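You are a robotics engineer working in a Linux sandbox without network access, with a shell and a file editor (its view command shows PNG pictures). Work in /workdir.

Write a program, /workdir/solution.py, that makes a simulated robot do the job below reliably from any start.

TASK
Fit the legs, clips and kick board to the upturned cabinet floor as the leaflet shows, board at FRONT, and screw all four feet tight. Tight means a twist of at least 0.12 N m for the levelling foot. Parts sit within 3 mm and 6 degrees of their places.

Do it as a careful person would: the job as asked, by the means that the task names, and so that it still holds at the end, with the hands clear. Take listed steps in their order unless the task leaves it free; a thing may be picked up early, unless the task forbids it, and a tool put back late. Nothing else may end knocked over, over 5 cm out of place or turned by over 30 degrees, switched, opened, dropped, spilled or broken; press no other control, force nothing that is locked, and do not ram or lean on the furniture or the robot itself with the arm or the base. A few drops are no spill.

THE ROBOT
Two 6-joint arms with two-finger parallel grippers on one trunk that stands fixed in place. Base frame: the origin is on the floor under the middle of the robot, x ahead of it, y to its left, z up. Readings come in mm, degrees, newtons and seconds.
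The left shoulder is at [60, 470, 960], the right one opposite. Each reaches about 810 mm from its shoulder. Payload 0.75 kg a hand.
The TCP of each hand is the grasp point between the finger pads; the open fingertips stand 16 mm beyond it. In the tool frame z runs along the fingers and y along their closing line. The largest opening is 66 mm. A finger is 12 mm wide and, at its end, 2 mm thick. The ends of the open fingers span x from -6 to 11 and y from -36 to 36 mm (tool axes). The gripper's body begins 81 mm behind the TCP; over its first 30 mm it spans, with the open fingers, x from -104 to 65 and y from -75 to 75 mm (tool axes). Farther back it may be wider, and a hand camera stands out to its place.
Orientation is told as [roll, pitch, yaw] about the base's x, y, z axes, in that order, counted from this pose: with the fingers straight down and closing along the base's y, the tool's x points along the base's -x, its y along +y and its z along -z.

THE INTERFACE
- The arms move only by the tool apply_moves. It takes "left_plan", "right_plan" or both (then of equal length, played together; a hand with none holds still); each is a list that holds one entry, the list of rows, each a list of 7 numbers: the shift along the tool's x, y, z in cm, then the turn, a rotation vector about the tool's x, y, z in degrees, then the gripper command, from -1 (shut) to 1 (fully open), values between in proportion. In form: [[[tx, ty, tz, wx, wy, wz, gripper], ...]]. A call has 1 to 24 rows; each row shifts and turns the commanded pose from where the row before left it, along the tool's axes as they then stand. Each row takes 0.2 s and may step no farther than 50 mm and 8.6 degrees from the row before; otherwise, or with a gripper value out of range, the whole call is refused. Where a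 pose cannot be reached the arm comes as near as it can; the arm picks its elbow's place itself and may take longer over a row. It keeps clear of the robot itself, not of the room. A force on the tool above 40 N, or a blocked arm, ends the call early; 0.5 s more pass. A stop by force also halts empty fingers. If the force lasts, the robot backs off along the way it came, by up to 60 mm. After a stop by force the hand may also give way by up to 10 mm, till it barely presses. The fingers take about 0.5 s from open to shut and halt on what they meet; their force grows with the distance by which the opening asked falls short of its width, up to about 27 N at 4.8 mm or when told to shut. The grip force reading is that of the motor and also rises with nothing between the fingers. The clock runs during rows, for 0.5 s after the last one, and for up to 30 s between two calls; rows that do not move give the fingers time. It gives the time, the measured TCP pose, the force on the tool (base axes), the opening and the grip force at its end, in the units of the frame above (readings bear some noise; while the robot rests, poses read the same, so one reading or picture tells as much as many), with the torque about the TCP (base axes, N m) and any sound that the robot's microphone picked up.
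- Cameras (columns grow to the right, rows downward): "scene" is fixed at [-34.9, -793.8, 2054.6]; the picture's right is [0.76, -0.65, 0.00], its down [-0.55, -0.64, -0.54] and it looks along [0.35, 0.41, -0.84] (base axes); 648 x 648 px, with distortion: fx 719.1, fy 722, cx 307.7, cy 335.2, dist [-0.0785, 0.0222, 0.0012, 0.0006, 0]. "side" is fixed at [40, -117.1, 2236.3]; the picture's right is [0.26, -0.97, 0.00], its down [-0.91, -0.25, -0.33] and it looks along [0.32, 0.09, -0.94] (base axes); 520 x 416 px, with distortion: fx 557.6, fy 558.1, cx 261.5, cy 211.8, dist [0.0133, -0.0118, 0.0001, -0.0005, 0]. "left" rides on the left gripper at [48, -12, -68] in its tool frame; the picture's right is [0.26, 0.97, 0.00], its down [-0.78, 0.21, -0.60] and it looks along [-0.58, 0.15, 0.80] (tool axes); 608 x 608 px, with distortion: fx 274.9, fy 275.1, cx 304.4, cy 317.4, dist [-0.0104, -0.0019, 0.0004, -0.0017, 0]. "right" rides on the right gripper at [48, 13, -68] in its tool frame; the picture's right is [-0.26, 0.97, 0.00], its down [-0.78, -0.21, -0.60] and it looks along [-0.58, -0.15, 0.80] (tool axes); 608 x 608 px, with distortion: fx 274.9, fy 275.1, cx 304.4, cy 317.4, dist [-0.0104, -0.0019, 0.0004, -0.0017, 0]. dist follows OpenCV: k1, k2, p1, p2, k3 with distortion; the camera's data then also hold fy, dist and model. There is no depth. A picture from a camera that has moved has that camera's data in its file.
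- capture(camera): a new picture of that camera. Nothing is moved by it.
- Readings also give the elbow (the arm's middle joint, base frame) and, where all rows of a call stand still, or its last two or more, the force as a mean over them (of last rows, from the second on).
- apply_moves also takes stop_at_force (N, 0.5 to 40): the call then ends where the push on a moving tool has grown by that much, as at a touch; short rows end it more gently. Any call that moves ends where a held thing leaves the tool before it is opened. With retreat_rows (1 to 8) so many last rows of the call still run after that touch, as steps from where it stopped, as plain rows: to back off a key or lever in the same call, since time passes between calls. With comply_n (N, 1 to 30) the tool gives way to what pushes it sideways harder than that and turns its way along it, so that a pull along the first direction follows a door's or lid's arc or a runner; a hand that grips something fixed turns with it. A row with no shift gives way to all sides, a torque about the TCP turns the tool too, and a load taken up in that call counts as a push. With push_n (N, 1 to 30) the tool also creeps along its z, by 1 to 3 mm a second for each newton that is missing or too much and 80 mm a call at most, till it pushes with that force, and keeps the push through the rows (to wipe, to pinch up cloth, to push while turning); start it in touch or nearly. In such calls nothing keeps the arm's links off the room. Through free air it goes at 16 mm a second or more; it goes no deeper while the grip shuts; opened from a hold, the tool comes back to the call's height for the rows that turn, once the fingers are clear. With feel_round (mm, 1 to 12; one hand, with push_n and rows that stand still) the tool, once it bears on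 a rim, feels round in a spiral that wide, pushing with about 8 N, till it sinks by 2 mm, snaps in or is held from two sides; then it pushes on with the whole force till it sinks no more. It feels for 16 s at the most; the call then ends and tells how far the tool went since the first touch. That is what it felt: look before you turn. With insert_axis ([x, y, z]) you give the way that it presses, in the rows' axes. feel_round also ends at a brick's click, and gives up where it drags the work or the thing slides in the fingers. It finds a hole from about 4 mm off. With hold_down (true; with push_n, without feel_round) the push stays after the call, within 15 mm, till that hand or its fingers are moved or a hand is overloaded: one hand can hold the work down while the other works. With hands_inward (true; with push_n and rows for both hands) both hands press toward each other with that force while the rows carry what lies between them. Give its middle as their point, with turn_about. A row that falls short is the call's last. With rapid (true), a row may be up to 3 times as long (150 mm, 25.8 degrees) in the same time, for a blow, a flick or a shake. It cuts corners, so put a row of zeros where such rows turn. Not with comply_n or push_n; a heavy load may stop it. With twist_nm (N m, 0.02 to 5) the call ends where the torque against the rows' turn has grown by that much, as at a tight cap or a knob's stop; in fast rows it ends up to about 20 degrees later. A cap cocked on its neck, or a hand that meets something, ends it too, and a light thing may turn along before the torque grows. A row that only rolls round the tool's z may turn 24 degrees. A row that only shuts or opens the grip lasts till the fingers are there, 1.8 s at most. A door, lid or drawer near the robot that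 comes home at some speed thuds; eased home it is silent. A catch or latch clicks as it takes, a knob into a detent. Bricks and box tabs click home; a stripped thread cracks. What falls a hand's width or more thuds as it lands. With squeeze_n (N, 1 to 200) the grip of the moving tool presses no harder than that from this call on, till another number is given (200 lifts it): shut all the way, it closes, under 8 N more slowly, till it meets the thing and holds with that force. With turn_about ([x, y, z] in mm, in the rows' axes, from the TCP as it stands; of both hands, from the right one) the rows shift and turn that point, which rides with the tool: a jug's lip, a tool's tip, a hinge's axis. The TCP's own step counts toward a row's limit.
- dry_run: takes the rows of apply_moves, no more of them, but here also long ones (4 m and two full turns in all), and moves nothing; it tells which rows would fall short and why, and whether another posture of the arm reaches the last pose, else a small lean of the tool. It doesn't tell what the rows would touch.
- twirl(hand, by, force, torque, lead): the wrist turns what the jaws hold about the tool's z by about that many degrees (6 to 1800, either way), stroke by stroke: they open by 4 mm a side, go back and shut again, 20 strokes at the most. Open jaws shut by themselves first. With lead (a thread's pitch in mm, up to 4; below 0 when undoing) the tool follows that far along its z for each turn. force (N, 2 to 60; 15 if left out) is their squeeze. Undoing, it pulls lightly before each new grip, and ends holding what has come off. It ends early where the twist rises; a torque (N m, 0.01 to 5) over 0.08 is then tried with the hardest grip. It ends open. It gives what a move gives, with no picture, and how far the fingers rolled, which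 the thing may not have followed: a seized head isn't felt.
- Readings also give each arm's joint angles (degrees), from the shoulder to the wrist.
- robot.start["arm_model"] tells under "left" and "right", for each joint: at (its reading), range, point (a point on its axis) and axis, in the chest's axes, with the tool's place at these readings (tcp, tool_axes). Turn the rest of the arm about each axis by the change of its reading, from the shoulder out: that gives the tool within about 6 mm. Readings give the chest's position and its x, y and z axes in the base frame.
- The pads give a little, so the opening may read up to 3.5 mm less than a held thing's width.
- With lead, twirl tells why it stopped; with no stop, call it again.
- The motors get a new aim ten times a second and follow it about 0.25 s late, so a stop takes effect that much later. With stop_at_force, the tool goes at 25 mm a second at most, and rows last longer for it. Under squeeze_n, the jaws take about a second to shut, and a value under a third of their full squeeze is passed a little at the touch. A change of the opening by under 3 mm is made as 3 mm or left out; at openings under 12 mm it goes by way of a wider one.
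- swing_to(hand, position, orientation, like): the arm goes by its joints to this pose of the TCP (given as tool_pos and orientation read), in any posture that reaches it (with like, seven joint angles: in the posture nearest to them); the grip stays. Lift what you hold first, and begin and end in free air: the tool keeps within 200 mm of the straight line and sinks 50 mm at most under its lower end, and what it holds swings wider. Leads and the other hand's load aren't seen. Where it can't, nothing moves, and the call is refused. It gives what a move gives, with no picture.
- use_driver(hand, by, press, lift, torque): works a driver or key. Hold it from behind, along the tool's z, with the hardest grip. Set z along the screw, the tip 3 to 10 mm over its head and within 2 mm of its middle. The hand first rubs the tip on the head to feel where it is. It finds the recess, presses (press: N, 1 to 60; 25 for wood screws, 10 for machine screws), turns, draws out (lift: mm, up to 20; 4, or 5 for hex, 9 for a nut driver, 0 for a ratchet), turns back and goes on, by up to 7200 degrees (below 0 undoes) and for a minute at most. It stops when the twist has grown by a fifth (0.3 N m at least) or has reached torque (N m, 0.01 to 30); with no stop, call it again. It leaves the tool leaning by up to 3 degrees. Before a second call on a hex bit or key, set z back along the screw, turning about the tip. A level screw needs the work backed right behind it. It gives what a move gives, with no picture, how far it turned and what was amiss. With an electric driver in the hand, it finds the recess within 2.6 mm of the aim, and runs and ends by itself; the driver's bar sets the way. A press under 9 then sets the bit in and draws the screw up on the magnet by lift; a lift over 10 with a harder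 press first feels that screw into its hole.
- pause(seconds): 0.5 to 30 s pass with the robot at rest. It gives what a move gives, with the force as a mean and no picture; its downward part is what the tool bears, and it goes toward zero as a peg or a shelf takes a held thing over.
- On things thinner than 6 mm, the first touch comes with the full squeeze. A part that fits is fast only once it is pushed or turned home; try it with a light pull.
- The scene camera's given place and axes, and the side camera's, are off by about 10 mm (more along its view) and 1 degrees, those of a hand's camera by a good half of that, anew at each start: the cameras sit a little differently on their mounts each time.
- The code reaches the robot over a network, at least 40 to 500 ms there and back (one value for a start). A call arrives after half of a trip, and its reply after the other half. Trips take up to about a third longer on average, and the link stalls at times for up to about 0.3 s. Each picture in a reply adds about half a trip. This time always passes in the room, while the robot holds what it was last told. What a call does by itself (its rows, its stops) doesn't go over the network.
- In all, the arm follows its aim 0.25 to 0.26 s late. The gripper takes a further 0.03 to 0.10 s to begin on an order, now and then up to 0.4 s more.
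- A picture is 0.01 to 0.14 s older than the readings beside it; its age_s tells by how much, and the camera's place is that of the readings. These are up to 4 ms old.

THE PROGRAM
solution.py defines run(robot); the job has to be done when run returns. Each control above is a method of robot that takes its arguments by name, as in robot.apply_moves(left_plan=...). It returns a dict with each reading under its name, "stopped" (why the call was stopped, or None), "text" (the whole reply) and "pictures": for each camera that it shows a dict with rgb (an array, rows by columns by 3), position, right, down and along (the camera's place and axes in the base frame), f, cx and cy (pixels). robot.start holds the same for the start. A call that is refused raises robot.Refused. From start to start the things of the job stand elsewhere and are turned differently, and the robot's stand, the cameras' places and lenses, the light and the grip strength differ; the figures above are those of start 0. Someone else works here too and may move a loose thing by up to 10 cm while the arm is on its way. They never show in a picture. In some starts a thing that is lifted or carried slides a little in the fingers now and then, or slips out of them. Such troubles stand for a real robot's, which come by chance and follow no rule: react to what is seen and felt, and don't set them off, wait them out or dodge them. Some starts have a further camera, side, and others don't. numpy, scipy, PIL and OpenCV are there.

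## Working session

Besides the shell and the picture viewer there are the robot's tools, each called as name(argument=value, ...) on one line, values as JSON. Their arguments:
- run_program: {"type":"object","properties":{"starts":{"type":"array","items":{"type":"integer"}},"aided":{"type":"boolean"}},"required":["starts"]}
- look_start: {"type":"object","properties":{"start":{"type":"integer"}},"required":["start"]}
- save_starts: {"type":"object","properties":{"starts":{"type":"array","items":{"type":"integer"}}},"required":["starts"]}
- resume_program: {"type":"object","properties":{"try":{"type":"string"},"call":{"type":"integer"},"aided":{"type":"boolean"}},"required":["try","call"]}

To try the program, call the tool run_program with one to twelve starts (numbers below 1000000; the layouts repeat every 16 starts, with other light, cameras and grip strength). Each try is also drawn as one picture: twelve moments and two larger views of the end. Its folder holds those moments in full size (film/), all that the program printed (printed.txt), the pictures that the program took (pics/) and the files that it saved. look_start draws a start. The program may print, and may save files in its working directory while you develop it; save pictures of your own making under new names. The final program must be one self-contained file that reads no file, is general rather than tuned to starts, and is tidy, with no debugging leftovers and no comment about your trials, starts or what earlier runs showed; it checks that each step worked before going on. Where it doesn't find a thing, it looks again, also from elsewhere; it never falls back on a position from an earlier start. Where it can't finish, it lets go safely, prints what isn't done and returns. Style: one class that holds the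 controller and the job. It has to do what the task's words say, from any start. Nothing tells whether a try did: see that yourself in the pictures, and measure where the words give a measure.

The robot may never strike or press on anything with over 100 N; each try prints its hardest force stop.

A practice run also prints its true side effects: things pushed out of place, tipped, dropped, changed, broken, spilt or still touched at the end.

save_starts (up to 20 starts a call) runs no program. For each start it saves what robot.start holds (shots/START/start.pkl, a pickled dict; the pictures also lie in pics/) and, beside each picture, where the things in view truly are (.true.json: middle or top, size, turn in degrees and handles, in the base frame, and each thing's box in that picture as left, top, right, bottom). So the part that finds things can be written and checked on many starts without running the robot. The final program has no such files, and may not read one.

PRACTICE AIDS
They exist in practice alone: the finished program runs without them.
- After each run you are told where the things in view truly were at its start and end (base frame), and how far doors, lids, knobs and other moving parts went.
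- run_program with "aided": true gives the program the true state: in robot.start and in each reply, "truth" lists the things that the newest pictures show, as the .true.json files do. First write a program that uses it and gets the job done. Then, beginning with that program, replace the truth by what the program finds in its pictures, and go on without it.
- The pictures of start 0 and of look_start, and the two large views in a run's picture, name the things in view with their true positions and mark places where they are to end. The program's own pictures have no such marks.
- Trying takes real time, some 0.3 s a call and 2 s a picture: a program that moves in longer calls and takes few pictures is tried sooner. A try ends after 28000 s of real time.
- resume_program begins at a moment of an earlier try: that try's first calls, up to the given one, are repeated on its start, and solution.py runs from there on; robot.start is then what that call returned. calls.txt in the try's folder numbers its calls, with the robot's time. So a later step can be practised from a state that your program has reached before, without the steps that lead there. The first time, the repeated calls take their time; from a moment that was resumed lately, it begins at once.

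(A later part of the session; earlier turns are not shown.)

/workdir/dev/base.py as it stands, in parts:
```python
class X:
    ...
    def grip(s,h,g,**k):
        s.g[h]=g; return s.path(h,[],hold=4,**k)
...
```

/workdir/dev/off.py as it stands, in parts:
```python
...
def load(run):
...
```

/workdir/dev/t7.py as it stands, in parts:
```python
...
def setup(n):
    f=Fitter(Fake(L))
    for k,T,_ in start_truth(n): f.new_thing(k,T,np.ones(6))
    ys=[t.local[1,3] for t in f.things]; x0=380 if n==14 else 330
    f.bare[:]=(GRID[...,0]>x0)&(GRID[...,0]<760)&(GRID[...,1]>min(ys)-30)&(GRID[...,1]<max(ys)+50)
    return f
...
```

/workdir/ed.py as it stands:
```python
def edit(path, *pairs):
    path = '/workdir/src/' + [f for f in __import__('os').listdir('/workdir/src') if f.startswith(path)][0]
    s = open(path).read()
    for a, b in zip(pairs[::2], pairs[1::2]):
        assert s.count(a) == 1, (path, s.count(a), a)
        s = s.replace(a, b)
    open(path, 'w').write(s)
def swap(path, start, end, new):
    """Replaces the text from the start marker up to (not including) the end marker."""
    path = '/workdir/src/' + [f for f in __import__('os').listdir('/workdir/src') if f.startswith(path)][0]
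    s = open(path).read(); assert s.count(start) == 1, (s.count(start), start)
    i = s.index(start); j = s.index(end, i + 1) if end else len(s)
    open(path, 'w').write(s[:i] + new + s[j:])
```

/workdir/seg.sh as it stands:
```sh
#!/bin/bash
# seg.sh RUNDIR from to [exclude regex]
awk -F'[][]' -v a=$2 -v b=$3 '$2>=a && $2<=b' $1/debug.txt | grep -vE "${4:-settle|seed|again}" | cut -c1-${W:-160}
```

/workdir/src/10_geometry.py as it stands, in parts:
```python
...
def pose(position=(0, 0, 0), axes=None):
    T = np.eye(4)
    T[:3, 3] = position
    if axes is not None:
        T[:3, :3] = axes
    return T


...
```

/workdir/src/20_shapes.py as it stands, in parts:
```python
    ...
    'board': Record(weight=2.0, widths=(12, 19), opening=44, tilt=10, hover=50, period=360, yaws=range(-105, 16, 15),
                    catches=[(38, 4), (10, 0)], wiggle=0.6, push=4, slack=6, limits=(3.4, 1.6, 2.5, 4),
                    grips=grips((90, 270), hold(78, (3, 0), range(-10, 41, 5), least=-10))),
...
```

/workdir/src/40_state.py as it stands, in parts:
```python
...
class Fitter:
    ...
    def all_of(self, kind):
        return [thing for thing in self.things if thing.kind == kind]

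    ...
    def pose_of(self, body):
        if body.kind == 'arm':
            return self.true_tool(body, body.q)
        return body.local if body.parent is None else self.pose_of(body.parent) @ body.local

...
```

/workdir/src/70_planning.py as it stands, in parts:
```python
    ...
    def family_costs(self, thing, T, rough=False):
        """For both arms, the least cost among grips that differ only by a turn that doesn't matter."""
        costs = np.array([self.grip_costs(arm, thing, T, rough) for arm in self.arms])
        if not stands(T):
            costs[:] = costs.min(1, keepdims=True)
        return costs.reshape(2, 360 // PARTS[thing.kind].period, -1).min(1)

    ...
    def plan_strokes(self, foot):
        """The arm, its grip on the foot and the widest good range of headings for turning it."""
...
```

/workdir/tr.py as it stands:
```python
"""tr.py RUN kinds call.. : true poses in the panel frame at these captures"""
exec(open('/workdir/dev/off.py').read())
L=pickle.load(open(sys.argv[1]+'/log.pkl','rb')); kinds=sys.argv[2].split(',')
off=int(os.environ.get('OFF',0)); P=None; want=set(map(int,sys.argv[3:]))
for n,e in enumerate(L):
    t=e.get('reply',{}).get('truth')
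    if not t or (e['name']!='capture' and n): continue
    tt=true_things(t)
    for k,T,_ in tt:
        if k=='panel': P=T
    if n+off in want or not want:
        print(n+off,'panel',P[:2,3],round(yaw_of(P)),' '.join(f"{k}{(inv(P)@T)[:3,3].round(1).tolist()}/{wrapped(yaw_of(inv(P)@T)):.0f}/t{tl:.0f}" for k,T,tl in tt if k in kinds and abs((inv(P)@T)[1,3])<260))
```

run_program(starts=[101,103,107,108,109,111,112,113,114,115,116,126], aided=true)

```text
start 101: the program ran to its end; ended at 1918 s after 723 calls; force stops 0; side effects: none; picture: runs/027_start101/film.png
truly, at the start (base frame, mm): cabinet floor panel middle [540.0, 33.0, 769.0], turned -85.0 degrees; cabinet leg middle [384.0, -166.0, 793.0], turned -113.0 degrees; cabinet leg middle [396.0, -256.0, 793.0], turned -75.0 degrees; cabinet leg middle [467.0, -170.0, 793.0], turned -87.0 degrees; cabinet leg middle [469.0, -263.0, 793.0], turned -98.0 degrees; kick board clip middle [471.0, 380.0, 757.0], turned -117.0 degrees; kick board clip middle [613.0, 385.0, 757.0], turned -114.0 degrees; oak kick board middle [557.0, 268.0, 804.0], turned -179.0 degrees; levelling foot middle [597.0, -181.0, 768.0], turned -87.0 degrees; levelling foot middle [542.0, -254.0, 768.0], turned -88.0 degrees; levelling foot middle [674.0, -170.0, 768.0], turned -105.0 degrees; levelling foot middle [617.0, -253.0, 768.0], turned -99.0 degrees
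truly, at the end (base frame, mm): cabinet floor panel middle [539.0, 33.0, 769.0], turned -85.0 degrees; cabinet leg middle [618.0, 145.0, 815.0], turned -85.0 degrees; cabinet leg middle [636.0, -65.0, 815.0], turned -86.0 degrees; cabinet leg middle [473.0, 133.0, 815.0], turned 5.0 degrees; cabinet leg middle [491.0, -77.0, 815.0], turned -85.0 degrees; kick board clip middle [461.0, 131.0, 799.0], turned -85.0 degrees; kick board clip middle [480.0, -78.0, 799.0], turned -85.0 degrees; oak kick board middle [437.0, 24.0, 814.0], turned -85.0 degrees; levelling foot middle [473.0, 133.0, 850.0], turned -82.0 degrees; levelling foot middle [618.0, 145.0, 850.0], turned -113.0 degrees; levelling foot middle [491.0, -77.0, 850.0], turned -110.0 degrees; levelling foot middle [636.0, -65.0, 850.0], turned -114.0 degrees; bearing ring middle [430.0, 475.0, 754.0], turned -90.0 degrees; bearing ring middle [430.0, 560.0, 754.0], turned -90.0 degrees; cartridge nut middle [520.0, 475.0, 759.0], turned -90.0 degrees; faucet cartridge middle [518.0, 560.0, 782.0], turned -90.0 degrees
Setback with the front board: the front board does not sit right.
Setback with the front board: the front board does not sit right.
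Setback with the front board: the front board does not sit right.
All parts are in place and all feet are tight.
calls 723 time 1918.2 undone [] failures 3

start 103: the program ran to its end; ended at 1992 s after 781 calls; force stops 0; side effects: none; picture: runs/027_start103/film.png
truly, at the start (base frame, mm): cabinet floor panel middle [560.0, -7.0, 769.0], turned -82.0 degrees; cabinet leg middle [412.0, -215.0, 793.0], turned -96.0 degrees; cabinet leg middle [414.0, -285.0, 793.0], turned -103.0 degrees; cabinet leg middle [491.0, -208.0, 793.0], turned -96.0 degrees; cabinet leg middle [502.0, -300.0, 793.0], turned -82.0 degrees; kick board clip middle [464.0, 299.0, 757.0], turned -75.0 degrees; kick board clip middle [559.0, 317.0, 757.0], turned -119.0 degrees; oak kick board middle [526.0, 201.0, 804.0], turned 175.0 degrees; levelling foot middle [596.0, -220.0, 768.0], turned -85.0 degrees; levelling foot middle [589.0, -306.0, 768.0], turned -92.0 degrees; levelling foot middle [692.0, -226.0, 768.0], turned -92.0 degrees; levelling foot middle [689.0, -296.0, 768.0], turned -92.0 degrees; board rest middle [527.0, 208.0, 763.0], turned 175.0 degrees; bearing ring middle [430.0, 425.0, 754.0], turned -90.0 degrees
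truly, at the end (base frame, mm): cabinet floor panel middle [560.0, -8.0, 769.0], turned -82.0 degrees; cabinet leg middle [661.0, -100.0, 815.0], turned -83.0 degrees; cabinet leg middle [633.0, 108.0, 815.0], turned -83.0 degrees; cabinet leg middle [516.0, -119.0, 815.0], turned -83.0 degrees; cabinet leg middle [488.0, 89.0, 815.0], turned -82.0 degrees; kick board clip middle [477.0, 88.0, 799.0], turned -82.0 degrees; kick board clip middle [505.0, -121.0, 799.0], turned -83.0 degrees; oak kick board middle [458.0, -21.0, 814.0], turned -83.0 degrees; levelling foot middle [661.0, -100.0, 850.0], turned -103.0 degrees; levelling foot middle [633.0, 108.0, 850.0], turned -107.0 degrees; levelling foot middle [516.0, -119.0, 850.0], turned -83.0 degrees; levelling foot middle [488.0, 89.0, 850.0], turned -84.0 degrees; bearing ring middle [430.0, 425.0, 754.0], turned -90.0 degrees; bearing ring middle [430.0, 510.0, 754.0], turned -90.0 degrees; faucet cartridge middle [518.0, 510.0, 782.0], turned -90.0 degrees; cartridge nut middle [520.0, 425.0, 759.0], turned -90.0 degrees
All parts are in place and all feet are tight.
calls 781 time 1991.6 undone [] failures 0

start 107: the program ran to its end; ended at 2077 s after 775 calls; force stops 0; side effects: none; picture: runs/027_start107/film.png
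truly, at the start (base frame, mm): cabinet floor panel middle [520.0, -9.0, 769.0], turned -87.0 degrees; cabinet leg middle [407.0, -224.0, 793.0], turned -86.0 degrees; cabinet leg middle [417.0, -328.0, 793.0], turned -92.0 degrees; cabinet leg middle [479.0, -208.0, 793.0], turned -94.0 degrees; cabinet leg middle [508.0, -304.0, 793.0], turned -107.0 degrees; kick board clip middle [419.0, 286.0, 757.0], turned -97.0 degrees; kick board clip middle [560.0, 321.0, 757.0], turned -59.0 degrees; oak kick board middle [565.0, 208.0, 804.0], turned -174.0 degrees; levelling foot middle [574.0, -209.0, 768.0], turned -88.0 degrees; levelling foot middle [578.0, -320.0, 768.0], turned -89.0 degrees; levelling foot middle [695.0, -209.0, 768.0], turned -83.0 degrees; levelling foot middle [722.0, -295.0, 768.0], turned -61.0 degrees; board rest middle [565.0, 214.0, 763.0], turned -174.0 degrees; bearing ring middle [430.0, 425.0, 754.0], turned -90.0 degrees; cartridge nut middle [520.0, 425.0, 759.0], turned -90.0 degrees
truly, at the end (base frame, mm): cabinet floor panel middle [520.0, -9.0, 769.0], turned -87.0 degrees; cabinet leg middle [601.0, 101.0, 815.0], turned 3.0 degrees; cabinet leg middle [456.0, 92.0, 815.0], turned -88.0 degrees; cabinet leg middle [614.0, -108.0, 815.0], turned -87.0 degrees; cabinet leg middle [468.0, -117.0, 815.0], turned -86.0 degrees; kick board clip middle [444.0, 92.0, 799.0], turned -87.0 degrees; kick board clip middle [456.0, -118.0, 799.0], turned -87.0 degrees; oak kick board middle [415.0, -14.0, 814.0], turned -87.0 degrees; levelling foot middle [614.0, -108.0, 850.0], turned -86.0 degrees; levelling foot middle [601.0, 101.0, 850.0], turned -108.0 degrees; levelling foot middle [468.0, -117.0, 850.0], turned -91.0 degrees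; levelling foot middle [455.0, 92.0, 850.0], turned -30.0 degrees; bearing ring middle [430.0, 425.0, 754.0], turned -90.0 degrees; bearing ring middle [430.0, 510.0, 754.0], turned -90.0 degrees; faucet cartridge middle [518.0, 510.0, 782.0], turned -90.0 degrees; cartridge nut middle [520.0, 425.0, 759.0], turned -90.0 degrees
Setback with the front board: the front board does not sit right.
All parts are in place and all feet are tight.
calls 775 time 2077.2 undone [] failures 1

start 108: the program ran to its end; ended at 1956 s after 720 calls; force stops 7, the hardest at 40 N; side effects: none; picture: runs/027_start108/film.png
truly, at the start (base frame, mm): cabinet floor panel middle [537.0, -12.0, 769.0], turned -96.0 degrees; cabinet leg middle [393.0, -227.0, 793.0], turned -88.0 degrees; cabinet leg middle [410.0, -300.0, 793.0], turned -107.0 degrees; cabinet leg middle [507.0, -220.0, 793.0], turned -93.0 degrees; cabinet leg middle [488.0, -299.0, 793.0], turned -106.0 degrees; kick board clip middle [444.0, 298.0, 757.0], turned -76.0 degrees; kick board clip middle [629.0, 334.0, 757.0], turned -118.0 degrees; oak kick board middle [528.0, 196.0, 804.0], turned 177.0 degrees; levelling foot middle [597.0, -223.0, 768.0], turned -89.0 degrees; levelling foot middle [593.0, -322.0, 768.0], turned -92.0 degrees; levelling foot middle [671.0, -217.0, 768.0], turned -85.0 degrees; levelling foot middle [668.0, -313.0, 768.0], turned -111.0 degrees; board rest middle [528.0, 203.0, 763.0], turned 177.0 degrees; bearing ring middle [430.0, 425.0, 754.0], turned -90.0 degrees; cartridge nut middle [520.0, 425.0, 759.0], turned -90.0 degrees
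truly, at the end (base frame, mm): cabinet floor panel middle [535.0, -13.0, 769.0], turned -97.0 degrees; cabinet leg middle [466.0, -110.0, 815.0], turned -98.0 degrees; cabinet leg middle [635.0, 81.0, 815.0], turned -97.0 degrees; cabinet leg middle [490.0, 98.0, 815.0], turned -96.0 degrees; cabinet leg middle [611.0, -127.0, 815.0], turned -97.0 degrees; kick board clip middle [478.0, 100.0, 799.0], turned -97.0 degrees; kick board clip middle [453.0, -109.0, 799.0], turned -97.0 degrees; oak kick board middle [431.0, -1.0, 814.0], turned -97.0 degrees; levelling foot middle [490.0, 98.0, 850.0], turned -94.0 degrees; levelling foot middle [635.0, 81.0, 850.0], turned -103.0 degrees; levelling foot middle [466.0, -110.0, 850.0], turned -103.0 degrees; levelling foot middle [611.0, -127.0, 850.0], turned -97.0 degrees; bearing ring middle [430.0, 425.0, 754.0], turned -90.0 degrees; bearing ring middle [430.0, 510.0, 754.0], turned -90.0 degrees; faucet cartridge middle [518.0, 510.0, 782.0], turned -90.0 degrees; cartridge nut middle [520.0, 425.0, 759.0], turned -90.0 degrees
All parts are in place and all feet are tight.
calls 720 time 1955.7 undone [] failures 0

start 109: the program ran to its end; ended at 1956 s after 732 calls; force stops 0; side effects: none; picture: runs/027_start109/film.png
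truly, at the start (base frame, mm): cabinet floor panel middle [514.0, -11.0, 769.0], turned -93.0 degrees; cabinet leg middle [414.0, -215.0, 793.0], turned -61.0 degrees; cabinet leg middle [415.0, -318.0, 793.0], turned -85.0 degrees; cabinet leg middle [511.0, -211.0, 793.0], turned -85.0 degrees; cabinet leg middle [500.0, -329.0, 793.0], turned -85.0 degrees; kick board clip middle [448.0, 323.0, 757.0], turned -68.0 degrees; kick board clip middle [605.0, 306.0, 757.0], turned -107.0 degrees; oak kick board middle [571.0, 218.0, 804.0], turned -178.0 degrees; levelling foot middle [582.0, -219.0, 768.0], turned -91.0 degrees; levelling foot middle [588.0, -295.0, 768.0], turned -99.0 degrees; levelling foot middle [669.0, -221.0, 768.0], turned -89.0 degrees; levelling foot middle [744.0, -282.0, 768.0], turned -70.0 degrees; board rest middle [571.0, 225.0, 763.0], turned -178.0 degrees
truly, at the end (base frame, mm): cabinet floor panel middle [513.0, -11.0, 769.0], turned -93.0 degrees; cabinet leg middle [606.0, 90.0, 815.0], turned -3.0 degrees; cabinet leg middle [460.0, 97.0, 815.0], turned -94.0 degrees; cabinet leg middle [596.0, -120.0, 815.0], turned -93.0 degrees; cabinet leg middle [451.0, -113.0, 815.0], turned -2.0 degrees; kick board clip middle [449.0, 97.0, 799.0], turned -94.0 degrees; kick board clip middle [439.0, -113.0, 799.0], turned -93.0 degrees; oak kick board middle [410.0, -6.0, 814.0], turned -93.0 degrees; levelling foot middle [596.0, -120.0, 850.0], turned -83.0 degrees; levelling foot middle [606.0, 90.0, 850.0], turned -90.0 degrees; levelling foot middle [460.0, 97.0, 850.0], turned -84.0 degrees; levelling foot middle [451.0, -113.0, 850.0], turned -72.0 degrees; bearing ring middle [430.0, 425.0, 754.0], turned -90.0 degrees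; bearing ring middle [430.0, 510.0, 754.0], turned -90.0 degrees; faucet cartridge middle [518.0, 510.0, 782.0], turned -90.0 degrees; cartridge nut middle [520.0, 425.0, 759.0], turned -90.0 degrees
Setback with the front left clip: the front left clip does not sit right.
Setback with the front board: the front board does not sit right.
All parts are in place and all feet are tight.
calls 732 time 1955.5 undone [] failures 2

start 111: the program ran to its end; ended at 2111 s after 849 calls; force stops 1, the hardest at 40 N; side effects: none; picture: runs/027_start111/film.png
truly, at the start (base frame, mm): cabinet floor panel middle [494.0, -3.0, 769.0], turned -84.0 degrees; cabinet leg middle [377.0, -204.0, 793.0], turned -96.0 degrees; cabinet leg middle [420.0, -282.0, 793.0], turned -125.0 degrees; cabinet leg middle [506.0, -210.0, 793.0], turned -85.0 degrees; cabinet leg middle [501.0, -299.0, 793.0], turned -110.0 degrees; kick board clip middle [427.0, 314.0, 757.0], turned -96.0 degrees; kick board clip middle [554.0, 322.0, 757.0], turned -108.0 degrees; oak kick board middle [502.0, 205.0, 804.0], turned 175.0 degrees; levelling foot middle [591.0, -228.0, 768.0], turned -82.0 degrees; levelling foot middle [586.0, -303.0, 768.0], turned -91.0 degrees; levelling foot middle [674.0, -229.0, 768.0], turned -89.0 degrees; levelling foot middle [754.0, -303.0, 768.0], turned -81.0 degrees; board rest middle [503.0, 212.0, 763.0], turned 175.0 degrees; bearing ring middle [430.0, 425.0, 754.0], turned -90.0 degrees; cartridge nut middle [520.0, 425.0, 759.0], turned -90.0 degrees
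truly, at the end (base frame, mm): cabinet floor panel middle [492.0, -5.0, 769.0], turned -85.0 degrees; cabinet leg middle [571.0, 107.0, 815.0], turned 5.0 degrees; cabinet leg middle [589.0, -102.0, 815.0], turned -85.0 degrees; cabinet leg middle [444.0, -115.0, 815.0], turned -85.0 degrees; cabinet leg middle [425.0, 94.0, 815.0], turned -84.0 degrees; kick board clip middle [413.0, 93.0, 799.0], turned -83.0 degrees; kick board clip middle [432.0, -117.0, 799.0], turned -84.0 degrees; oak kick board middle [388.0, -15.0, 814.0], turned -85.0 degrees; levelling foot middle [589.0, -102.0, 850.0], turned -75.0 degrees; levelling foot middle [571.0, 107.0, 850.0], turned -36.0 degrees; levelling foot middle [425.0, 94.0, 850.0], turned -70.0 degrees; levelling foot middle [444.0, -115.0, 850.0], turned -85.0 degrees; bearing ring middle [430.0, 425.0, 754.0], turned -90.0 degrees; bearing ring middle [430.0, 510.0, 754.0], turned -90.0 degrees; faucet cartridge middle [518.0, 510.0, 782.0], turned -90.0 degrees; cartridge nut middle [520.0, 425.0, 759.0], turned -90.0 degrees
Setback with the front left clip: the front left clip does not sit right.
Setback with the front board: the front board does not sit right.
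All parts are in place and all feet are tight.
calls 849 time 2110.8 undone [] failures 2

start 112: the program ran to its end; ended at 1910 s after 716 calls; force stops 0; side effects: none; picture: runs/027_start112/film.png
truly, at the start (base frame, mm): cabinet floor panel middle [559.0, -23.0, 769.0], turned -92.0 degrees; cabinet leg middle [375.0, -182.0, 793.0], turned -89.0 degrees; cabinet leg middle [414.0, -253.0, 793.0], turned -71.0 degrees; cabinet leg middle [507.0, -218.0, 793.0], turned -86.0 degrees; cabinet leg middle [500.0, -291.0, 793.0], turned -103.0 degrees; kick board clip middle [498.0, 341.0, 757.0], turned -118.0 degrees; kick board clip middle [616.0, 315.0, 757.0], turned -62.0 degrees; oak kick board middle [499.0, 194.0, 804.0], turned 165.0 degrees; levelling foot middle [588.0, -225.0, 768.0], turned -110.0 degrees; levelling foot middle [593.0, -304.0, 768.0], turned -95.0 degrees; levelling foot middle [694.0, -227.0, 768.0], turned -84.0 degrees; levelling foot middle [702.0, -318.0, 768.0], turned -82.0 degrees; board rest middle [500.0, 201.0, 763.0], turned 165.0 degrees; bearing ring middle [430.0, 425.0, 754.0], turned -90.0 degrees
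truly, at the end (base frame, mm): cabinet floor panel middle [557.0, -24.0, 769.0], turned -92.0 degrees; cabinet leg middle [649.0, 77.0, 815.0], turned -2.0 degrees; cabinet leg middle [641.0, -133.0, 815.0], turned -93.0 degrees; cabinet leg middle [495.0, -127.0, 815.0], turned -92.0 degrees; cabinet leg middle [503.0, 83.0, 815.0], turned -93.0 degrees; kick board clip middle [484.0, -127.0, 799.0], turned -91.0 degrees; kick board clip middle [492.0, 83.0, 799.0], turned -93.0 degrees; oak kick board middle [454.0, -21.0, 814.0], turned -92.0 degrees; levelling foot middle [503.0, 83.0, 850.0], turned -113.0 degrees; levelling foot middle [649.0, 77.0, 850.0], turned -127.0 degrees; levelling foot middle [495.0, -127.0, 850.0], turned -107.0 degrees; levelling foot middle [641.0, -133.0, 850.0], turned -65.0 degrees; bearing ring middle [430.0, 425.0, 754.0], turned -90.0 degrees; bearing ring middle [430.0, 510.0, 754.0], turned -90.0 degrees; faucet cartridge middle [518.0, 510.0, 782.0], turned -90.0 degrees; cartridge nut middle [520.0, 425.0, 759.0], turned -90.0 degrees
All parts are in place and all feet are tight.
calls 716 time 1909.8 undone [] failures 0

start 113: the program ran to its end; ended at 2050 s after 807 calls; force stops 0; side effects: none; picture: runs/027_start113/film.png
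truly, at the start (base frame, mm): cabinet floor panel middle [577.0, 83.0, 769.0], turned -91.0 degrees; cabinet leg middle [384.0, -78.0, 793.0], turned -64.0 degrees; cabinet leg middle [376.0, -183.0, 793.0], turned -107.0 degrees; cabinet leg middle [491.0, -125.0, 793.0], turned -78.0 degrees; cabinet leg middle [478.0, -217.0, 793.0], turned -98.0 degrees; kick board clip middle [427.0, 428.0, 757.0], turned -63.0 degrees; kick board clip middle [619.0, 372.0, 757.0], turned -78.0 degrees; oak kick board middle [520.0, 282.0, 804.0], turned -179.0 degrees; levelling foot middle [590.0, -122.0, 768.0], turned -86.0 degrees; levelling foot middle [575.0, -215.0, 768.0], turned -91.0 degrees; levelling foot middle [674.0, -110.0, 768.0], turned -85.0 degrees; levelling foot middle [685.0, -197.0, 768.0], turned -91.0 degrees; board rest middle [520.0, 289.0, 763.0], turned -179.0 degrees
truly, at the end (base frame, mm): cabinet floor panel middle [577.0, 83.0, 769.0], turned -91.0 degrees; cabinet leg middle [667.0, 187.0, 815.0], turned -1.0 degrees; cabinet leg middle [664.0, -24.0, 815.0], turned -91.0 degrees; cabinet leg middle [521.0, 189.0, 815.0], turned -1.0 degrees; cabinet leg middle [518.0, -21.0, 815.0], turned -92.0 degrees; kick board clip middle [509.0, 189.0, 799.0], turned -89.0 degrees; kick board clip middle [507.0, -21.0, 799.0], turned -91.0 degrees; oak kick board middle [474.0, 84.0, 814.0], turned -91.0 degrees; levelling foot middle [664.0, -24.0, 850.0], turned -106.0 degrees; levelling foot middle [667.0, 187.0, 850.0], turned -95.0 degrees; levelling foot middle [518.0, -21.0, 850.0], turned -96.0 degrees; levelling foot middle [521.0, 189.0, 850.0], turned -49.0 degrees; bearing ring middle [430.0, 525.0, 754.0], turned -90.0 degrees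; bearing ring middle [430.0, 610.0, 754.0], turned -90.0 degrees; cartridge nut middle [520.0, 525.0, 759.0], turned -90.0 degrees; faucet cartridge middle [518.0, 610.0, 782.0], turned -90.0 degrees
Setback with the front board: the front board does not sit right.
Setback with the front board: the front board does not sit right.
Setback with the front board: the front board does not sit right.
Setback with the front left foot: a foot is not where it was.
All parts are in place and all feet are tight.
calls 807 time 2049.9 undone [] failures 4

start 114: the program ran to its end; ended at 1796 s after 709 calls; force stops 0; side effects: none; picture: runs/027_start114/film.png
truly, at the start (base frame, mm): cabinet floor panel middle [537.0, -7.0, 769.0], turned -95.0 degrees; cabinet leg middle [406.0, -221.0, 793.0], turned -78.0 degrees; cabinet leg middle [425.0, -313.0, 793.0], turned -106.0 degrees; cabinet leg middle [488.0, -209.0, 793.0], turned -80.0 degrees; cabinet leg middle [497.0, -289.0, 793.0], turned -104.0 degrees; kick board clip middle [484.0, 350.0, 757.0], turned -115.0 degrees; kick board clip middle [585.0, 307.0, 757.0], turned -94.0 degrees; oak kick board middle [526.0, 220.0, 804.0], turned 180.0 degrees; levelling foot middle [566.0, -222.0, 768.0], turned -87.0 degrees; levelling foot middle [586.0, -298.0, 768.0], turned -99.0 degrees; levelling foot middle [642.0, -216.0, 768.0], turned -65.0 degrees; levelling foot middle [671.0, -297.0, 768.0], turned -85.0 degrees; board rest middle [526.0, 226.0, 763.0], turned 180.0 degrees; bearing ring middle [430.0, 425.0, 754.0], turned -90.0 degrees; cartridge nut middle [520.0, 425.0, 759.0], turned -90.0 degrees
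truly, at the end (base frame, mm): cabinet floor panel middle [535.0, -7.0, 769.0], turned -95.0 degrees; cabinet leg middle [631.0, 91.0, 815.0], turned -5.0 degrees; cabinet leg middle [614.0, -119.0, 815.0], turned -95.0 degrees; cabinet leg middle [468.0, -107.0, 815.0], turned -5.0 degrees; cabinet leg middle [485.0, 102.0, 815.0], turned -95.0 degrees; kick board clip middle [456.0, -106.0, 799.0], turned -95.0 degrees; kick board clip middle [474.0, 103.0, 799.0], turned -95.0 degrees; oak kick board middle [430.0, 2.0, 814.0], turned -95.0 degrees; levelling foot middle [614.0, -119.0, 850.0], turned -71.0 degrees; levelling foot middle [631.0, 91.0, 850.0], turned -100.0 degrees; levelling foot middle [468.0, -107.0, 850.0], turned -79.0 degrees; levelling foot middle [485.0, 102.0, 850.0], turned -79.0 degrees; bearing ring middle [430.0, 425.0, 754.0], turned -90.0 degrees; bearing ring middle [430.0, 510.0, 754.0], turned -90.0 degrees; faucet cartridge middle [518.0, 510.0, 782.0], turned -90.0 degrees; cartridge nut middle [520.0, 425.0, 759.0], turned -90.0 degrees
All parts are in place and all feet are tight.
calls 709 time 1795.7 undone [] failures 0

start 115: the program ran to its end; ended at 2086 s after 834 calls; force stops 0; side effects: none; picture: runs/027_start115/film.png
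truly, at the start (base frame, mm): cabinet floor panel middle [567.0, 49.0, 769.0], turned -88.0 degrees; cabinet leg middle [386.0, -143.0, 793.0], turned -56.0 degrees; cabinet leg middle [380.0, -237.0, 793.0], turned -83.0 degrees; cabinet leg middle [465.0, -162.0, 793.0], turned -108.0 degrees; cabinet leg middle [476.0, -266.0, 793.0], turned -87.0 degrees; kick board clip middle [472.0, 397.0, 757.0], turned -65.0 degrees; kick board clip middle [603.0, 374.0, 757.0], turned -91.0 degrees; oak kick board middle [494.0, 253.0, 804.0], turned -173.0 degrees; levelling foot middle [560.0, -162.0, 768.0], turned -75.0 degrees; levelling foot middle [565.0, -266.0, 768.0], turned -81.0 degrees; levelling foot middle [656.0, -176.0, 768.0], turned -92.0 degrees; levelling foot middle [700.0, -262.0, 768.0], turned -77.0 degrees; board rest middle [493.0, 260.0, 763.0], turned -173.0 degrees; bearing ring middle [430.0, 475.0, 754.0], turned -90.0 degrees; cartridge nut middle [520.0, 475.0, 759.0], turned -90.0 degrees; bearing ring middle [430.0, 560.0, 754.0], turned -90.0 degrees
truly, at the end (base frame, mm): cabinet floor panel middle [567.0, 48.0, 769.0], turned -88.0 degrees; cabinet leg middle [652.0, 156.0, 815.0], turned 1.0 degrees; cabinet leg middle [658.0, -54.0, 815.0], turned 1.0 degrees; cabinet leg middle [506.0, 152.0, 815.0], turned 2.0 degrees; cabinet leg middle [512.0, -58.0, 815.0], turned -88.0 degrees; kick board clip middle [494.0, 151.0, 799.0], turned -89.0 degrees; kick board clip middle [501.0, -58.0, 799.0], turned -89.0 degrees; oak kick board middle [464.0, 46.0, 814.0], turned -88.0 degrees; levelling foot middle [658.0, -54.0, 850.0], turned -97.0 degrees; levelling foot middle [652.0, 156.0, 850.0], turned -81.0 degrees; levelling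 foot middle [506.0, 152.0, 850.0], turned -89.0 degrees; levelling foot middle [512.0, -58.0, 850.0], turned -66.0 degrees; bearing ring middle [430.0, 475.0, 754.0], turned -90.0 degrees; bearing ring middle [430.0, 560.0, 754.0], turned -90.0 degrees; cartridge nut middle [520.0, 475.0, 759.0], turned -90.0 degrees; faucet cartridge middle [518.0, 560.0, 782.0], turned -90.0 degrees
Setback with the front board: the front board does not sit right.
Setback with the rear left foot: a foot is not where it was.
All parts are in place and all feet are tight.
calls 834 time 2085.5 undone [] failures 2

start 116: the program ran to its end; ended at 1897 s after 757 calls; force stops 0; side effects: none; picture: runs/027_start116/film.png
truly, at the start (base frame, mm): cabinet floor panel middle [524.0, -3.0, 769.0], turned -89.0 degrees; cabinet leg middle [420.0, -215.0, 793.0], turned -92.0 degrees; cabinet leg middle [416.0, -301.0, 793.0], turned -87.0 degrees; cabinet leg middle [511.0, -216.0, 793.0], turned -95.0 degrees; cabinet leg middle [505.0, -294.0, 793.0], turned -88.0 degrees; kick board clip middle [409.0, 321.0, 757.0], turned -89.0 degrees; kick board clip middle [612.0, 326.0, 757.0], turned -95.0 degrees; oak kick board middle [529.0, 199.0, 804.0], turned 179.0 degrees; levelling foot middle [581.0, -219.0, 768.0], turned -82.0 degrees; levelling foot middle [580.0, -309.0, 768.0], turned -82.0 degrees; levelling foot middle [747.0, -203.0, 768.0], turned -81.0 degrees; levelling foot middle [690.0, -294.0, 768.0], turned -113.0 degrees; board rest middle [530.0, 205.0, 763.0], turned 179.0 degrees; bearing ring middle [430.0, 425.0, 754.0], turned -90.0 degrees; cartridge nut middle [520.0, 425.0, 759.0], turned -90.0 degrees
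truly, at the end (base frame, mm): cabinet floor panel middle [523.0, -4.0, 769.0], turned -89.0 degrees; cabinet leg middle [609.0, 102.0, 815.0], turned 0.0 degrees; cabinet leg middle [612.0, -108.0, 815.0], turned -89.0 degrees; cabinet leg middle [466.0, -110.0, 815.0], turned -89.0 degrees; cabinet leg middle [463.0, 100.0, 815.0], turned -89.0 degrees; kick board clip middle [455.0, -110.0, 799.0], turned -89.0 degrees; kick board clip middle [452.0, 100.0, 799.0], turned -88.0 degrees; oak kick board middle [420.0, -6.0, 814.0], turned -89.0 degrees; levelling foot middle [463.0, 100.0, 850.0], turned -90.0 degrees; levelling foot middle [609.0, 102.0, 850.0], turned -91.0 degrees; levelling foot middle [466.0, -110.0, 850.0], turned -105.0 degrees; levelling foot middle [612.0, -108.0, 850.0], turned -101.0 degrees; bearing ring middle [430.0, 425.0, 754.0], turned -90.0 degrees; bearing ring middle [430.0, 510.0, 754.0], turned -90.0 degrees; faucet cartridge middle [518.0, 510.0, 782.0], turned -90.0 degrees; cartridge nut middle [520.0, 425.0, 759.0], turned -90.0 degrees
Setback with the front board: the front board does not sit right.
Setback with the front board: the front board does not sit right.
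All parts are in place and all feet are tight.
calls 757 time 1897.2 undone [] failures 2

start 126: the program ran to its end; ended at 2259 s after 845 calls; force stops 0; side effects: none; picture: runs/027_start126/film.png
truly, at the start (base frame, mm): cabinet floor panel middle [591.0, -64.0, 769.0], turned -86.0 degrees; cabinet leg middle [445.0, -265.0, 793.0], turned -84.0 degrees; cabinet leg middle [426.0, -331.0, 793.0], turned -99.0 degrees; cabinet leg middle [550.0, -268.0, 793.0], turned -89.0 degrees; cabinet leg middle [503.0, -340.0, 793.0], turned -107.0 degrees; kick board clip middle [488.0, 273.0, 757.0], turned -78.0 degrees; kick board clip middle [590.0, 287.0, 757.0], turned -87.0 degrees; oak kick board middle [572.0, 153.0, 804.0], turned 167.0 degrees; levelling foot middle [639.0, -276.0, 768.0], turned -99.0 degrees; levelling foot middle [637.0, -375.0, 768.0], turned -90.0 degrees; levelling foot middle [734.0, -265.0, 768.0], turned -80.0 degrees; levelling foot middle [726.0, -347.0, 768.0], turned -73.0 degrees; board rest middle [574.0, 159.0, 763.0], turned 167.0 degrees; bearing ring middle [480.0, 375.0, 754.0], turned -90.0 degrees; cartridge nut middle [570.0, 375.0, 759.0], turned -90.0 degrees
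truly, at the end (base frame, mm): cabinet floor panel middle [590.0, -64.0, 769.0], turned -86.0 degrees; cabinet leg middle [686.0, -162.0, 815.0], turned -86.0 degrees; cabinet leg middle [670.0, 47.0, 815.0], turned -86.0 degrees; cabinet leg middle [540.0, -173.0, 815.0], turned -85.0 degrees; cabinet leg middle [525.0, 36.0, 815.0], turned -87.0 degrees; kick board clip middle [514.0, 36.0, 799.0], turned -87.0 degrees; kick board clip middle [529.0, -174.0, 799.0], turned -86.0 degrees; oak kick board middle [488.0, -71.0, 814.0], turned -86.0 degrees; levelling foot middle [686.0, -162.0, 850.0], turned -117.0 degrees; levelling foot middle [670.0, 47.0, 850.0], turned -85.0 degrees; levelling foot middle [540.0, -173.0, 850.0], turned -107.0 degrees; levelling foot middle [525.0, 36.0, 850.0], turned -51.0 degrees; bearing ring middle [480.0, 460.0, 754.0], turned -90.0 degrees; bearing ring middle [480.0, 375.0, 754.0], turned -90.0 degrees; faucet cartridge middle [568.0, 460.0, 782.0], turned -90.0 degrees; cartridge nut middle [570.0, 375.0, 759.0], turned -90.0 degrees
Setback with the front board: the front board does not sit right.
Setback with the front right foot: a foot is not where it was.
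All parts are in place and all feet are tight.
calls 845 time 2259.0 undone [] failures 2
```

```bash
cd /workdir; python3 dev/endoff.py runs/027_* 2>&1 | cut -c1-200; for d in runs/027_*; do echo "$d $(grep 'offset front board' $d/debug.txt | sed -E 's/^\[([0-9]+)\].*board \[ *([-0-9.]+) +([-0-9.]+) +([-0-9.]+) +([-0-9.]+) +([-0-9.]+) +([-0-9.]+) *\].*/\1:(\2 \3)/' | tr '\n' ' ')"; done; grep -h 'offset front left clip' runs/027_start109/debug.txt runs/027_start111/debug.txt
```

```text
027_start101 9  board +1.1 -0.1 t0 clip +0.2 clip +0.2 | seen ['[0.94', '0.07', '0.21', '0.07']
027_start103 9  board +1.4 +0.2 t0 clip +0.4 clip -0.6 | seen ['[', '1.24', '-0.42', '0.34']
027_start107 9  board -0.8 +1.4 t0 clip -0.5 clip -0.5 | seen ['[-0.13', '0.56', '0.17', '-0.1']
027_start108 9  board -1.2 -0.3 t0 clip -0.4 clip -0.4 | seen ['[-0.51', '0.06', '0.19', '0.07']
027_start109 9  board +0.7 +0.1 t0 clip -1.4 clip -0.4 | seen ['[1.51', '0.31', '0.12', '0.11']
027_start111 9  board -0.7 -0.4 t0 clip +1.9 clip +0.9 | seen ['[-0.66', '0.1', '0.34', '0.21']
027_start112 9  board +0.9 -0.7 t0 clip +1.2 clip -0.8 | seen ['[', '0.68', '-0.34', '0.33']
027_start113 9  board +0.6 -0.5 t0 clip +1.9 clip -0.1 | seen ['[', '0.82', '-0.69', '0.08']
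027_start114 9  board -1.0 +0.7 t0 clip -0.4 clip -0.4 | seen ['[-0.12', '0.24', '0.23', '0.05']
027_start115 9  board +1.0 +0.3 t0 clip -0.6 clip -0.6 | seen ['[', '1.32', '-0.13', '-0.02']
027_start116 9  board +1.4 -0.4 t0 clip +0.2 clip +1.2 | seen ['[', '1.69', '-0.02', '0.23']
027_start126 9  board +1.5 +0.8 t0 clip -1.3 clip -0.3 | seen ['[', '1.73', '0.04', '0.39']
runs/027_start101 239:(-1.64 -1.07) 258:(1.05 -1.57) 280:(-0.09 -2.7) 301:(0.06 -0.09) 722:(0.94 0.07) 
runs/027_start103 303:(1.95 -0.2) 780:(1.24 -0.42) 
runs/027_start107 292:(0.38 -1.23) 312:(-0.8 0.65) 774:(-0.13 0.56) 
runs/027_start108 268:(-0.52 0.31) 719:(-0.51 0.06) 
runs/027_start109 305:(-0.84 1.06) 328:(1.61 0.53) 731:(1.51 0.31) 
runs/027_start111 367:(0.37 -1.47) 393:(-0.71 -0.33) 848:(-0.66 0.1) 
runs/027_start112 283:(0.78 -0.51) 715:(0.68 -0.34) 
runs/027_start113 217:(-1.44 -0.83) 239:(0.72 1.42) 263:(1.23 -1.5) 285:(0.74 -0.37) 806:(0.82 -0.69) 
runs/027_start114 267:(-1. 0.74) 708:(-0.12 0.24) 
runs/027_start115 296:(-1.4 -1.22) 318:(0.67 -0.19) 833:(1.32 -0.13) 
runs/027_start116 288:(-0.79 -1.92) 311:(-0.65 -1.77) 336:(1.72 0.1) 756:(1.69 -0.02) 
runs/027_start126 305:(-0.53 -3.56) 328:(1.47 0.03) 844:(1.73 0.04) 
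[253]    offset front left clip [ 0.17 -0.09  0.73 -0.28 -0.85 -9.51] 0.82 108
[269]    offset front left clip [ 0.24  0.07  0.9  -0.93 -0.65 -0.57] 0.85 111
[305]    offset front left clip [-0.29  0.13  0.14 -0.33 -0.12 -1.13] 0.95 74
[328]    offset front left clip [-0.31  0.32  0.08 -0.19 -0.22  0.13] 0.96 71
[281]    offset front left clip [ -0.81  -0.05   1.09  -0.51  -1.3  -12.35] 0.84 116
[301]    offset front left clip [ 0.2  -0.14  0.54 -0.22 -0.8  -0.19] 0.85 113
[367]    offset front left clip [0.29 0.02 0.08 0.08 0.09 0.18] 0.92 60
[393]    offset front left clip [ 0.15  0.02  0.05 -0.06  0.28  0.34] 0.92 62
```

```bash
cd /workdir && W=170 ./seg.sh runs/027_start109 236 254 'seed|again'; python3 tr.py runs/027_start109 clip 241 243 245 247 249 250 253 | cut -c1-200; W=170 ./seg.sh runs/027_start111 264 282 'seed|again';  python3 tr.py runs/027_start111 clip 269 271 273 274 275 276 277 278 281 | cut -c1-200
```

```text
[236]   look 236 left 9.1s pa0:0.99/293 bo1:0.66/118 re2:0.68/149 fo3:0.81/52 cl4H:0.46/128 cl5:0.92/49 le9:0.76/25 le10:1.00/24
[236]        in hand [   5.36    0.04   19.24  -58.54 -161.04    5.49]
[238]   look 238 left 7.3s pa0:0.99/282 bo1:0.72/105 re2:0.85/156 fo3:0.80/51 cl4H:0.52/131 le9:0.85/27 le10:1.00/24
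[238]        in hand [   5.08    0.01   19.38  -58.68 -161.68    5.18]
[238]    settle [2.83 0.33 0.15] [0. 0. 0. 0. 0. 0.]
[239]    settle [ 2.18 -0.28  0.46] [0. 0. 0. 0. 0. 0.]
[240]    settle [ 0.76 -0.19  0.19] [ 0.87 -0.65  0.14 -0.16 -0.16  0.05]
[241]    settle [ 1.69 -0.37  0.33] [ 1.07 -0.33  0.24 -0.19 -0.23  0.  ]
[242]    settle [0.99 0.53 0.14] [ 1.91 -0.36  0.42 -0.29 -0.31 -0.1 ]
[243]    settle [ 0.68 -0.98  0.17] [ 2.31 -0.65  0.15 -0.29 -0.35 -0.05]
[244]    pressed [ 2.07 -6.28  0.66] [-11.0, 11.2, -0.2]
[246]   look 246 left 2.0s pa0:0.98/255 bo1:0.80/55 re2:0.92/172 fo3:0.89/55 cl4H:0.61/95 le9:0.85/34
[246]        in hand [   4.9    -0.03   19.51  -58.71 -162.01    4.95]
[246]    settle [0.59 0.3  0.52] [ 2.31 -0.65  0.15 -0.29 -0.35 -0.05]
[247]    pressed [ 0.84 -3.83  0.41] [3.9, -3.7, 4.8]
[249]    pressed [0.35 1.14 0.29] [2.0, -1.7, 15.2]
[253]   look 253 left 2.7s pa0:0.98/245 bo1:0.89/37 re2:0.91/173 fo3:0.82/56 cl4:0.82/108 fo6:0.82/22 le7:0.76/38 le9:0.77/75 le10:0.95/39
[253]    offset front left clip [ 0.17 -0.09  0.73 -0.28 -0.85 -9.51] 0.82 108
[253] SETBACK the front left clip does not sit right
253 panel [513. -11.] -3 clip[-58.1, 104.5, 42.0]/-10/t0 clip[-56.8, -105.9, 42.0]/-1/t0
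[264]    settle [ 4.82 -1.39  0.54] [0. 0. 0. 0. 0. 0.]
[265]    settle [ 1.34 -0.16  0.28] [ 1.21 -1.5   0.69 -0.22 -0.15 -0.  ]
[266]    settle [0.46 0.75 0.35] [ 0.73 -1.96  0.77 -0.18 -0.05 -0.08]
[267]    pressed [ 0.79 -2.18  0.29] [0.6, -0.7, 4.6]
[269]   look 269 left 1.0s pa0:0.98/243 bo1:1.00/29 re2:0.92/191 cl4H:0.89/123 le6:0.96/26 le7:0.64/36
[269]        in hand [   6.17   -0.01   18.13  -58.38 -160.71    4.74]
[269]    settle [0.6  2.06 0.11] [ 0.73 -1.96  0.77 -0.18 -0.05 -0.08]
[270]    settle [0.8  0.52 0.22] [ 0.73 -1.96  0.77 -0.18 -0.05 -0.08]
[271]    settle [1.84 1.18 0.13] [ 0.78 -1.56  0.51 -0.08  0.01 -0.08]
[272]    settle [1.68 0.2  0.16] [ 0.7  -2.48 -0.08 -0.08  0.   -0.14]
[273]    settle [ 1.18 -1.54  0.67] [ 1.54 -2.53 -0.18 -0.04  0.04 -0.2 ]
[274]    settle [1.1  1.65 0.21] [ 1.98 -2.92  0.59 -0.23 -0.2  -0.08]
[275]    pressed [ 1.2  -2.16  0.4 ] [-5.4, 5.2, 3.4]
[277]    pressed [1.02 1.75 0.22] [-2.7, 0.7, 13.1]
[281]   look 281 left 2.9s pa0:0.96/231 bo1:1.00/20 re2:0.93/146 fo3:0.81/32 cl4:0.84/116 le6:0.85/40 le7:0.75/72 le8:0.95/39 fo12:0.90/49
[281]    offset front left clip [ -0.81  -0.05   1.09  -0.51  -1.3  -12.35] 0.84 116
[281] SETBACK the front left clip does not sit right
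269 panel [493.  -4.] 6 clip[-55.7, 104.4, 88.0]/-1/t0 clip[-57.5, -104.3, 42.0]/0/t0
281 panel [493.  -4.] 6 clip[-56.7, 105.1, 42.0]/-13/t0 clip[-57.5, -104.3, 42.0]/0/t0
```

```bash
cd /workdir && cat > /tmp/e.py <<'E'
from ed import *
edit('20', "limits=(3.4, 1.6, 2.5, 4)", "limits=(3.4, 1.4, 2.5, 4)")
E
PYTHONPATH=/workdir python3 /tmp/e.py; cat dev/t7.py par.sh; python3 - <<'E'
import json,glob
for n in range(16):
    T={}
    for p in glob.glob(f'shots/{n}/pics/*.true.json'):
        for t in json.load(open(p))['things']: T[(t['name'],tuple(t['centre']))]=t
    g=lambda s:[t for t in T.values() if s in t['name']]
    ring=min([t['centre'][:2] for t in g('bearing ring')],key=lambda c:c[1],default=None)
    nut=[t['centre'][:2] for t in g('cartridge nut')]
    print(n,'panel',g('panel')[0]['centre'][:2],g('panel')[0]['yaw']+90,'ring',ring,nut,'leaflet',[(t['centre'][:2],t['yaw']) for t in g('leaflet')][:1], [t['name'] for t in T.values() if not any(k in t['name'] for k in ('panel','leg','clip','board','foot','ring','nut','leaflet'))])
E
```

```text
exec(open('/workdir/dev/off.py').read())
def log(*a): pass
L=load('runs/007_start1')
def desc(f,p,th):
    T=f.pose_of(th)@p.grip; S=None if p.spot is None else inv(f.pose_of(f.panel))@p.spot
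    return f"{p.arm.side[0]}{'H' if p.grip[2,3]>65 and th.kind=='leg' else ''}{np.degrees(np.arccos(-T[2,2])):.0f}/{p.cost:.0f}"+('' if S is None else '>(%.0f,%.0f%s,%.0f)'%(*S[:2,3],'T' if S[2,3]<5 else '',yaw_of(S)))
def setup(n):
    f=Fitter(Fake(L))
    for k,T,_ in start_truth(n): f.new_thing(k,T,np.ones(6))
    ys=[t.local[1,3] for t in f.things]; x0=380 if n==14 else 330
    f.bare[:]=(GRID[...,0]>x0)&(GRID[...,0]<760)&(GRID[...,1]>min(ys)-30)&(GRID[...,1]<max(ys)+50)
    return f
if __name__=='__main__':
  for n in map(int,sys.argv[1:]):
    f=setup(n); t0=time.time(); P=f.pose_of(f.panel); out=[]
    for step in f.steps:
        s=''; goal=P@step.place
        try:
            for _ in range(4):
                th,p=f.choose(step); s+=desc(f,p,th)+' '
                if p.spot is None: break
                th.local=p.spot
        except Setback: s+='NONE'; th=[t for t in f.all_of(step.kind) if not t.fitted][0]
        th.local=step.place; th.parent=f.panel; th.fitted=True
        if step.kind=='foot':
            p=f.plan_strokes(th); s+='S:NONE' if p.cost==np.inf else f'S:{p.arm.side[0]}{np.degrees(np.arccos(-p.grip[2,2])):.0f}x{p.span}/{p.cost:.0f}'; th.local=raised(step.place,-9.5)
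        out.append(step.kind[0]+':'+s)
    print(n,P[:2,3],f'{time.time()-t0:.0f}s','|'.join(out),flush=True)
#!/bin/bash
export OMP_NUM_THREADS=1 OPENBLAS_NUM_THREADS=1
s=$1; shift; a=(); b=(); i=0; for x in "$@"; do if (( i++ % 2 )); then b+=($x); else a+=($x); fi; done
python3 $s "${a[@]}" > /tmp/a.txt 2>&1 & python3 $s "${b[@]}" > /tmp/b.txt 2>&1; wait; cat /tmp/a.txt /tmp/b.txt
0 panel [559.0, -24.0] -2.0 ring None [] leaflet [] []
1 panel [577.0, 83.0] -1.0 ring None [] leaflet [] []
2 panel [537.0, -7.0] -5.0 ring None [] leaflet [] []
3 panel [567.0, 49.0] 2.0 ring [430.0, 475.0] [[520.0, 475.0]] leaflet [] []
4 panel [524.0, -3.0] 1.0 ring [430.0, 425.0] [[520.0, 425.0]] leaflet [] []
5 panel [540.0, 33.0] 5.0 ring None [] leaflet [] []
6 panel [534.0, -12.0] 5.0 ring [430.0, 425.0] [[520.0, 425.0]] leaflet [] []
7 panel [560.0, -7.0] 8.0 ring None [] leaflet [] []
8 panel [559.0, 4.0] -4.0 ring [430.0, 425.0] [[520.0, 425.0]] leaflet [] []
9 panel [564.0, -10.0] 8.0 ring [430.0, 425.0] [] leaflet [] []
10 panel [538.0, 47.0] 3.0 ring None [] leaflet [] []
11 panel [520.0, -9.0] 3.0 ring [430.0, 425.0] [[520.0, 425.0]] leaflet [] []
12 panel [537.0, -12.0] -6.0 ring [430.0, 425.0] [] leaflet [] []
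13 panel [514.0, -11.0] -3.0 ring [430.0, 425.0] [[520.0, 425.0]] leaflet [] []
14 panel [591.0, -64.0] 4.0 ring [480.0, 375.0] [[570.0, 375.0]] leaflet [] []
15 panel [494.0, -3.0] 6.0 ring [430.0, 425.0] [[520.0, 425.0]] leaflet [] []
```

```bash
cd /workdir && cat > dev/reach.py <<'E'
"""How far from the shoulder a rear socket may lie for each step."""
sys_argv=__import__('sys').argv[1:]; __name__='x'
exec(open('/workdir/dev/t7.py').read())
for dx in map(float,sys_argv):
    f=setup(1)
    for t in f.things: t.local=pose((dx,0,0))@t.local
    P=f.pose_of(f.panel); out=''
    step=[s for s in f.steps if s.name=='rear right leg'][0]; goal=P@step.place
    leg=f.all_of('leg')[0]; foot=f.all_of('foot')[0]
    out+=f'd={np.linalg.norm(goal[:2,3]-f.arms[1].shoulder[:2]):.0f} leg {f.family_costs(leg,goal).min():.1f}'
    leg.local=goal
    step=[s for s in f.steps if s.name=='rear right foot'][0]; goal=P@step.place
    out+=f' foot {f.family_costs(foot,goal).min():.1f}'
    foot.local=step.place; foot.parent=f.panel; p=f.plan_strokes(foot)
    out+=' strokes '+('NONE' if p.cost==np.inf else f'{p.arm.side[0]}{np.degrees(np.arccos(-p.grip[2,2])):.0f}x{p.span}/{p.cost:.0f}')
    print(dx,out,flush=True)
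E
python3 dev/reach.py -20 0 10 20 25 30 35 40 50
```

```text
-20.0 d=734 leg 3.2 foot 3.8 strokes r55x50/16
0.0 d=750 leg 7.0 foot 5.3 strokes r65x50/19
10.0 d=758 leg 8.2 foot 6.6 strokes r65x50/22
20.0 d=766 leg 10.8 foot 8.4 strokes r65x30/26
25.0 d=771 leg 12.5 foot 9.6 strokes r65x30/27
30.0 d=775 leg 15.4 foot 10.6 strokes r65x30/29
35.0 d=779 leg inf foot 11.9 strokes NONE
40.0 d=783 leg inf foot 14.4 strokes NONE
50.0 d=791 leg inf foot inf strokes NONE
```

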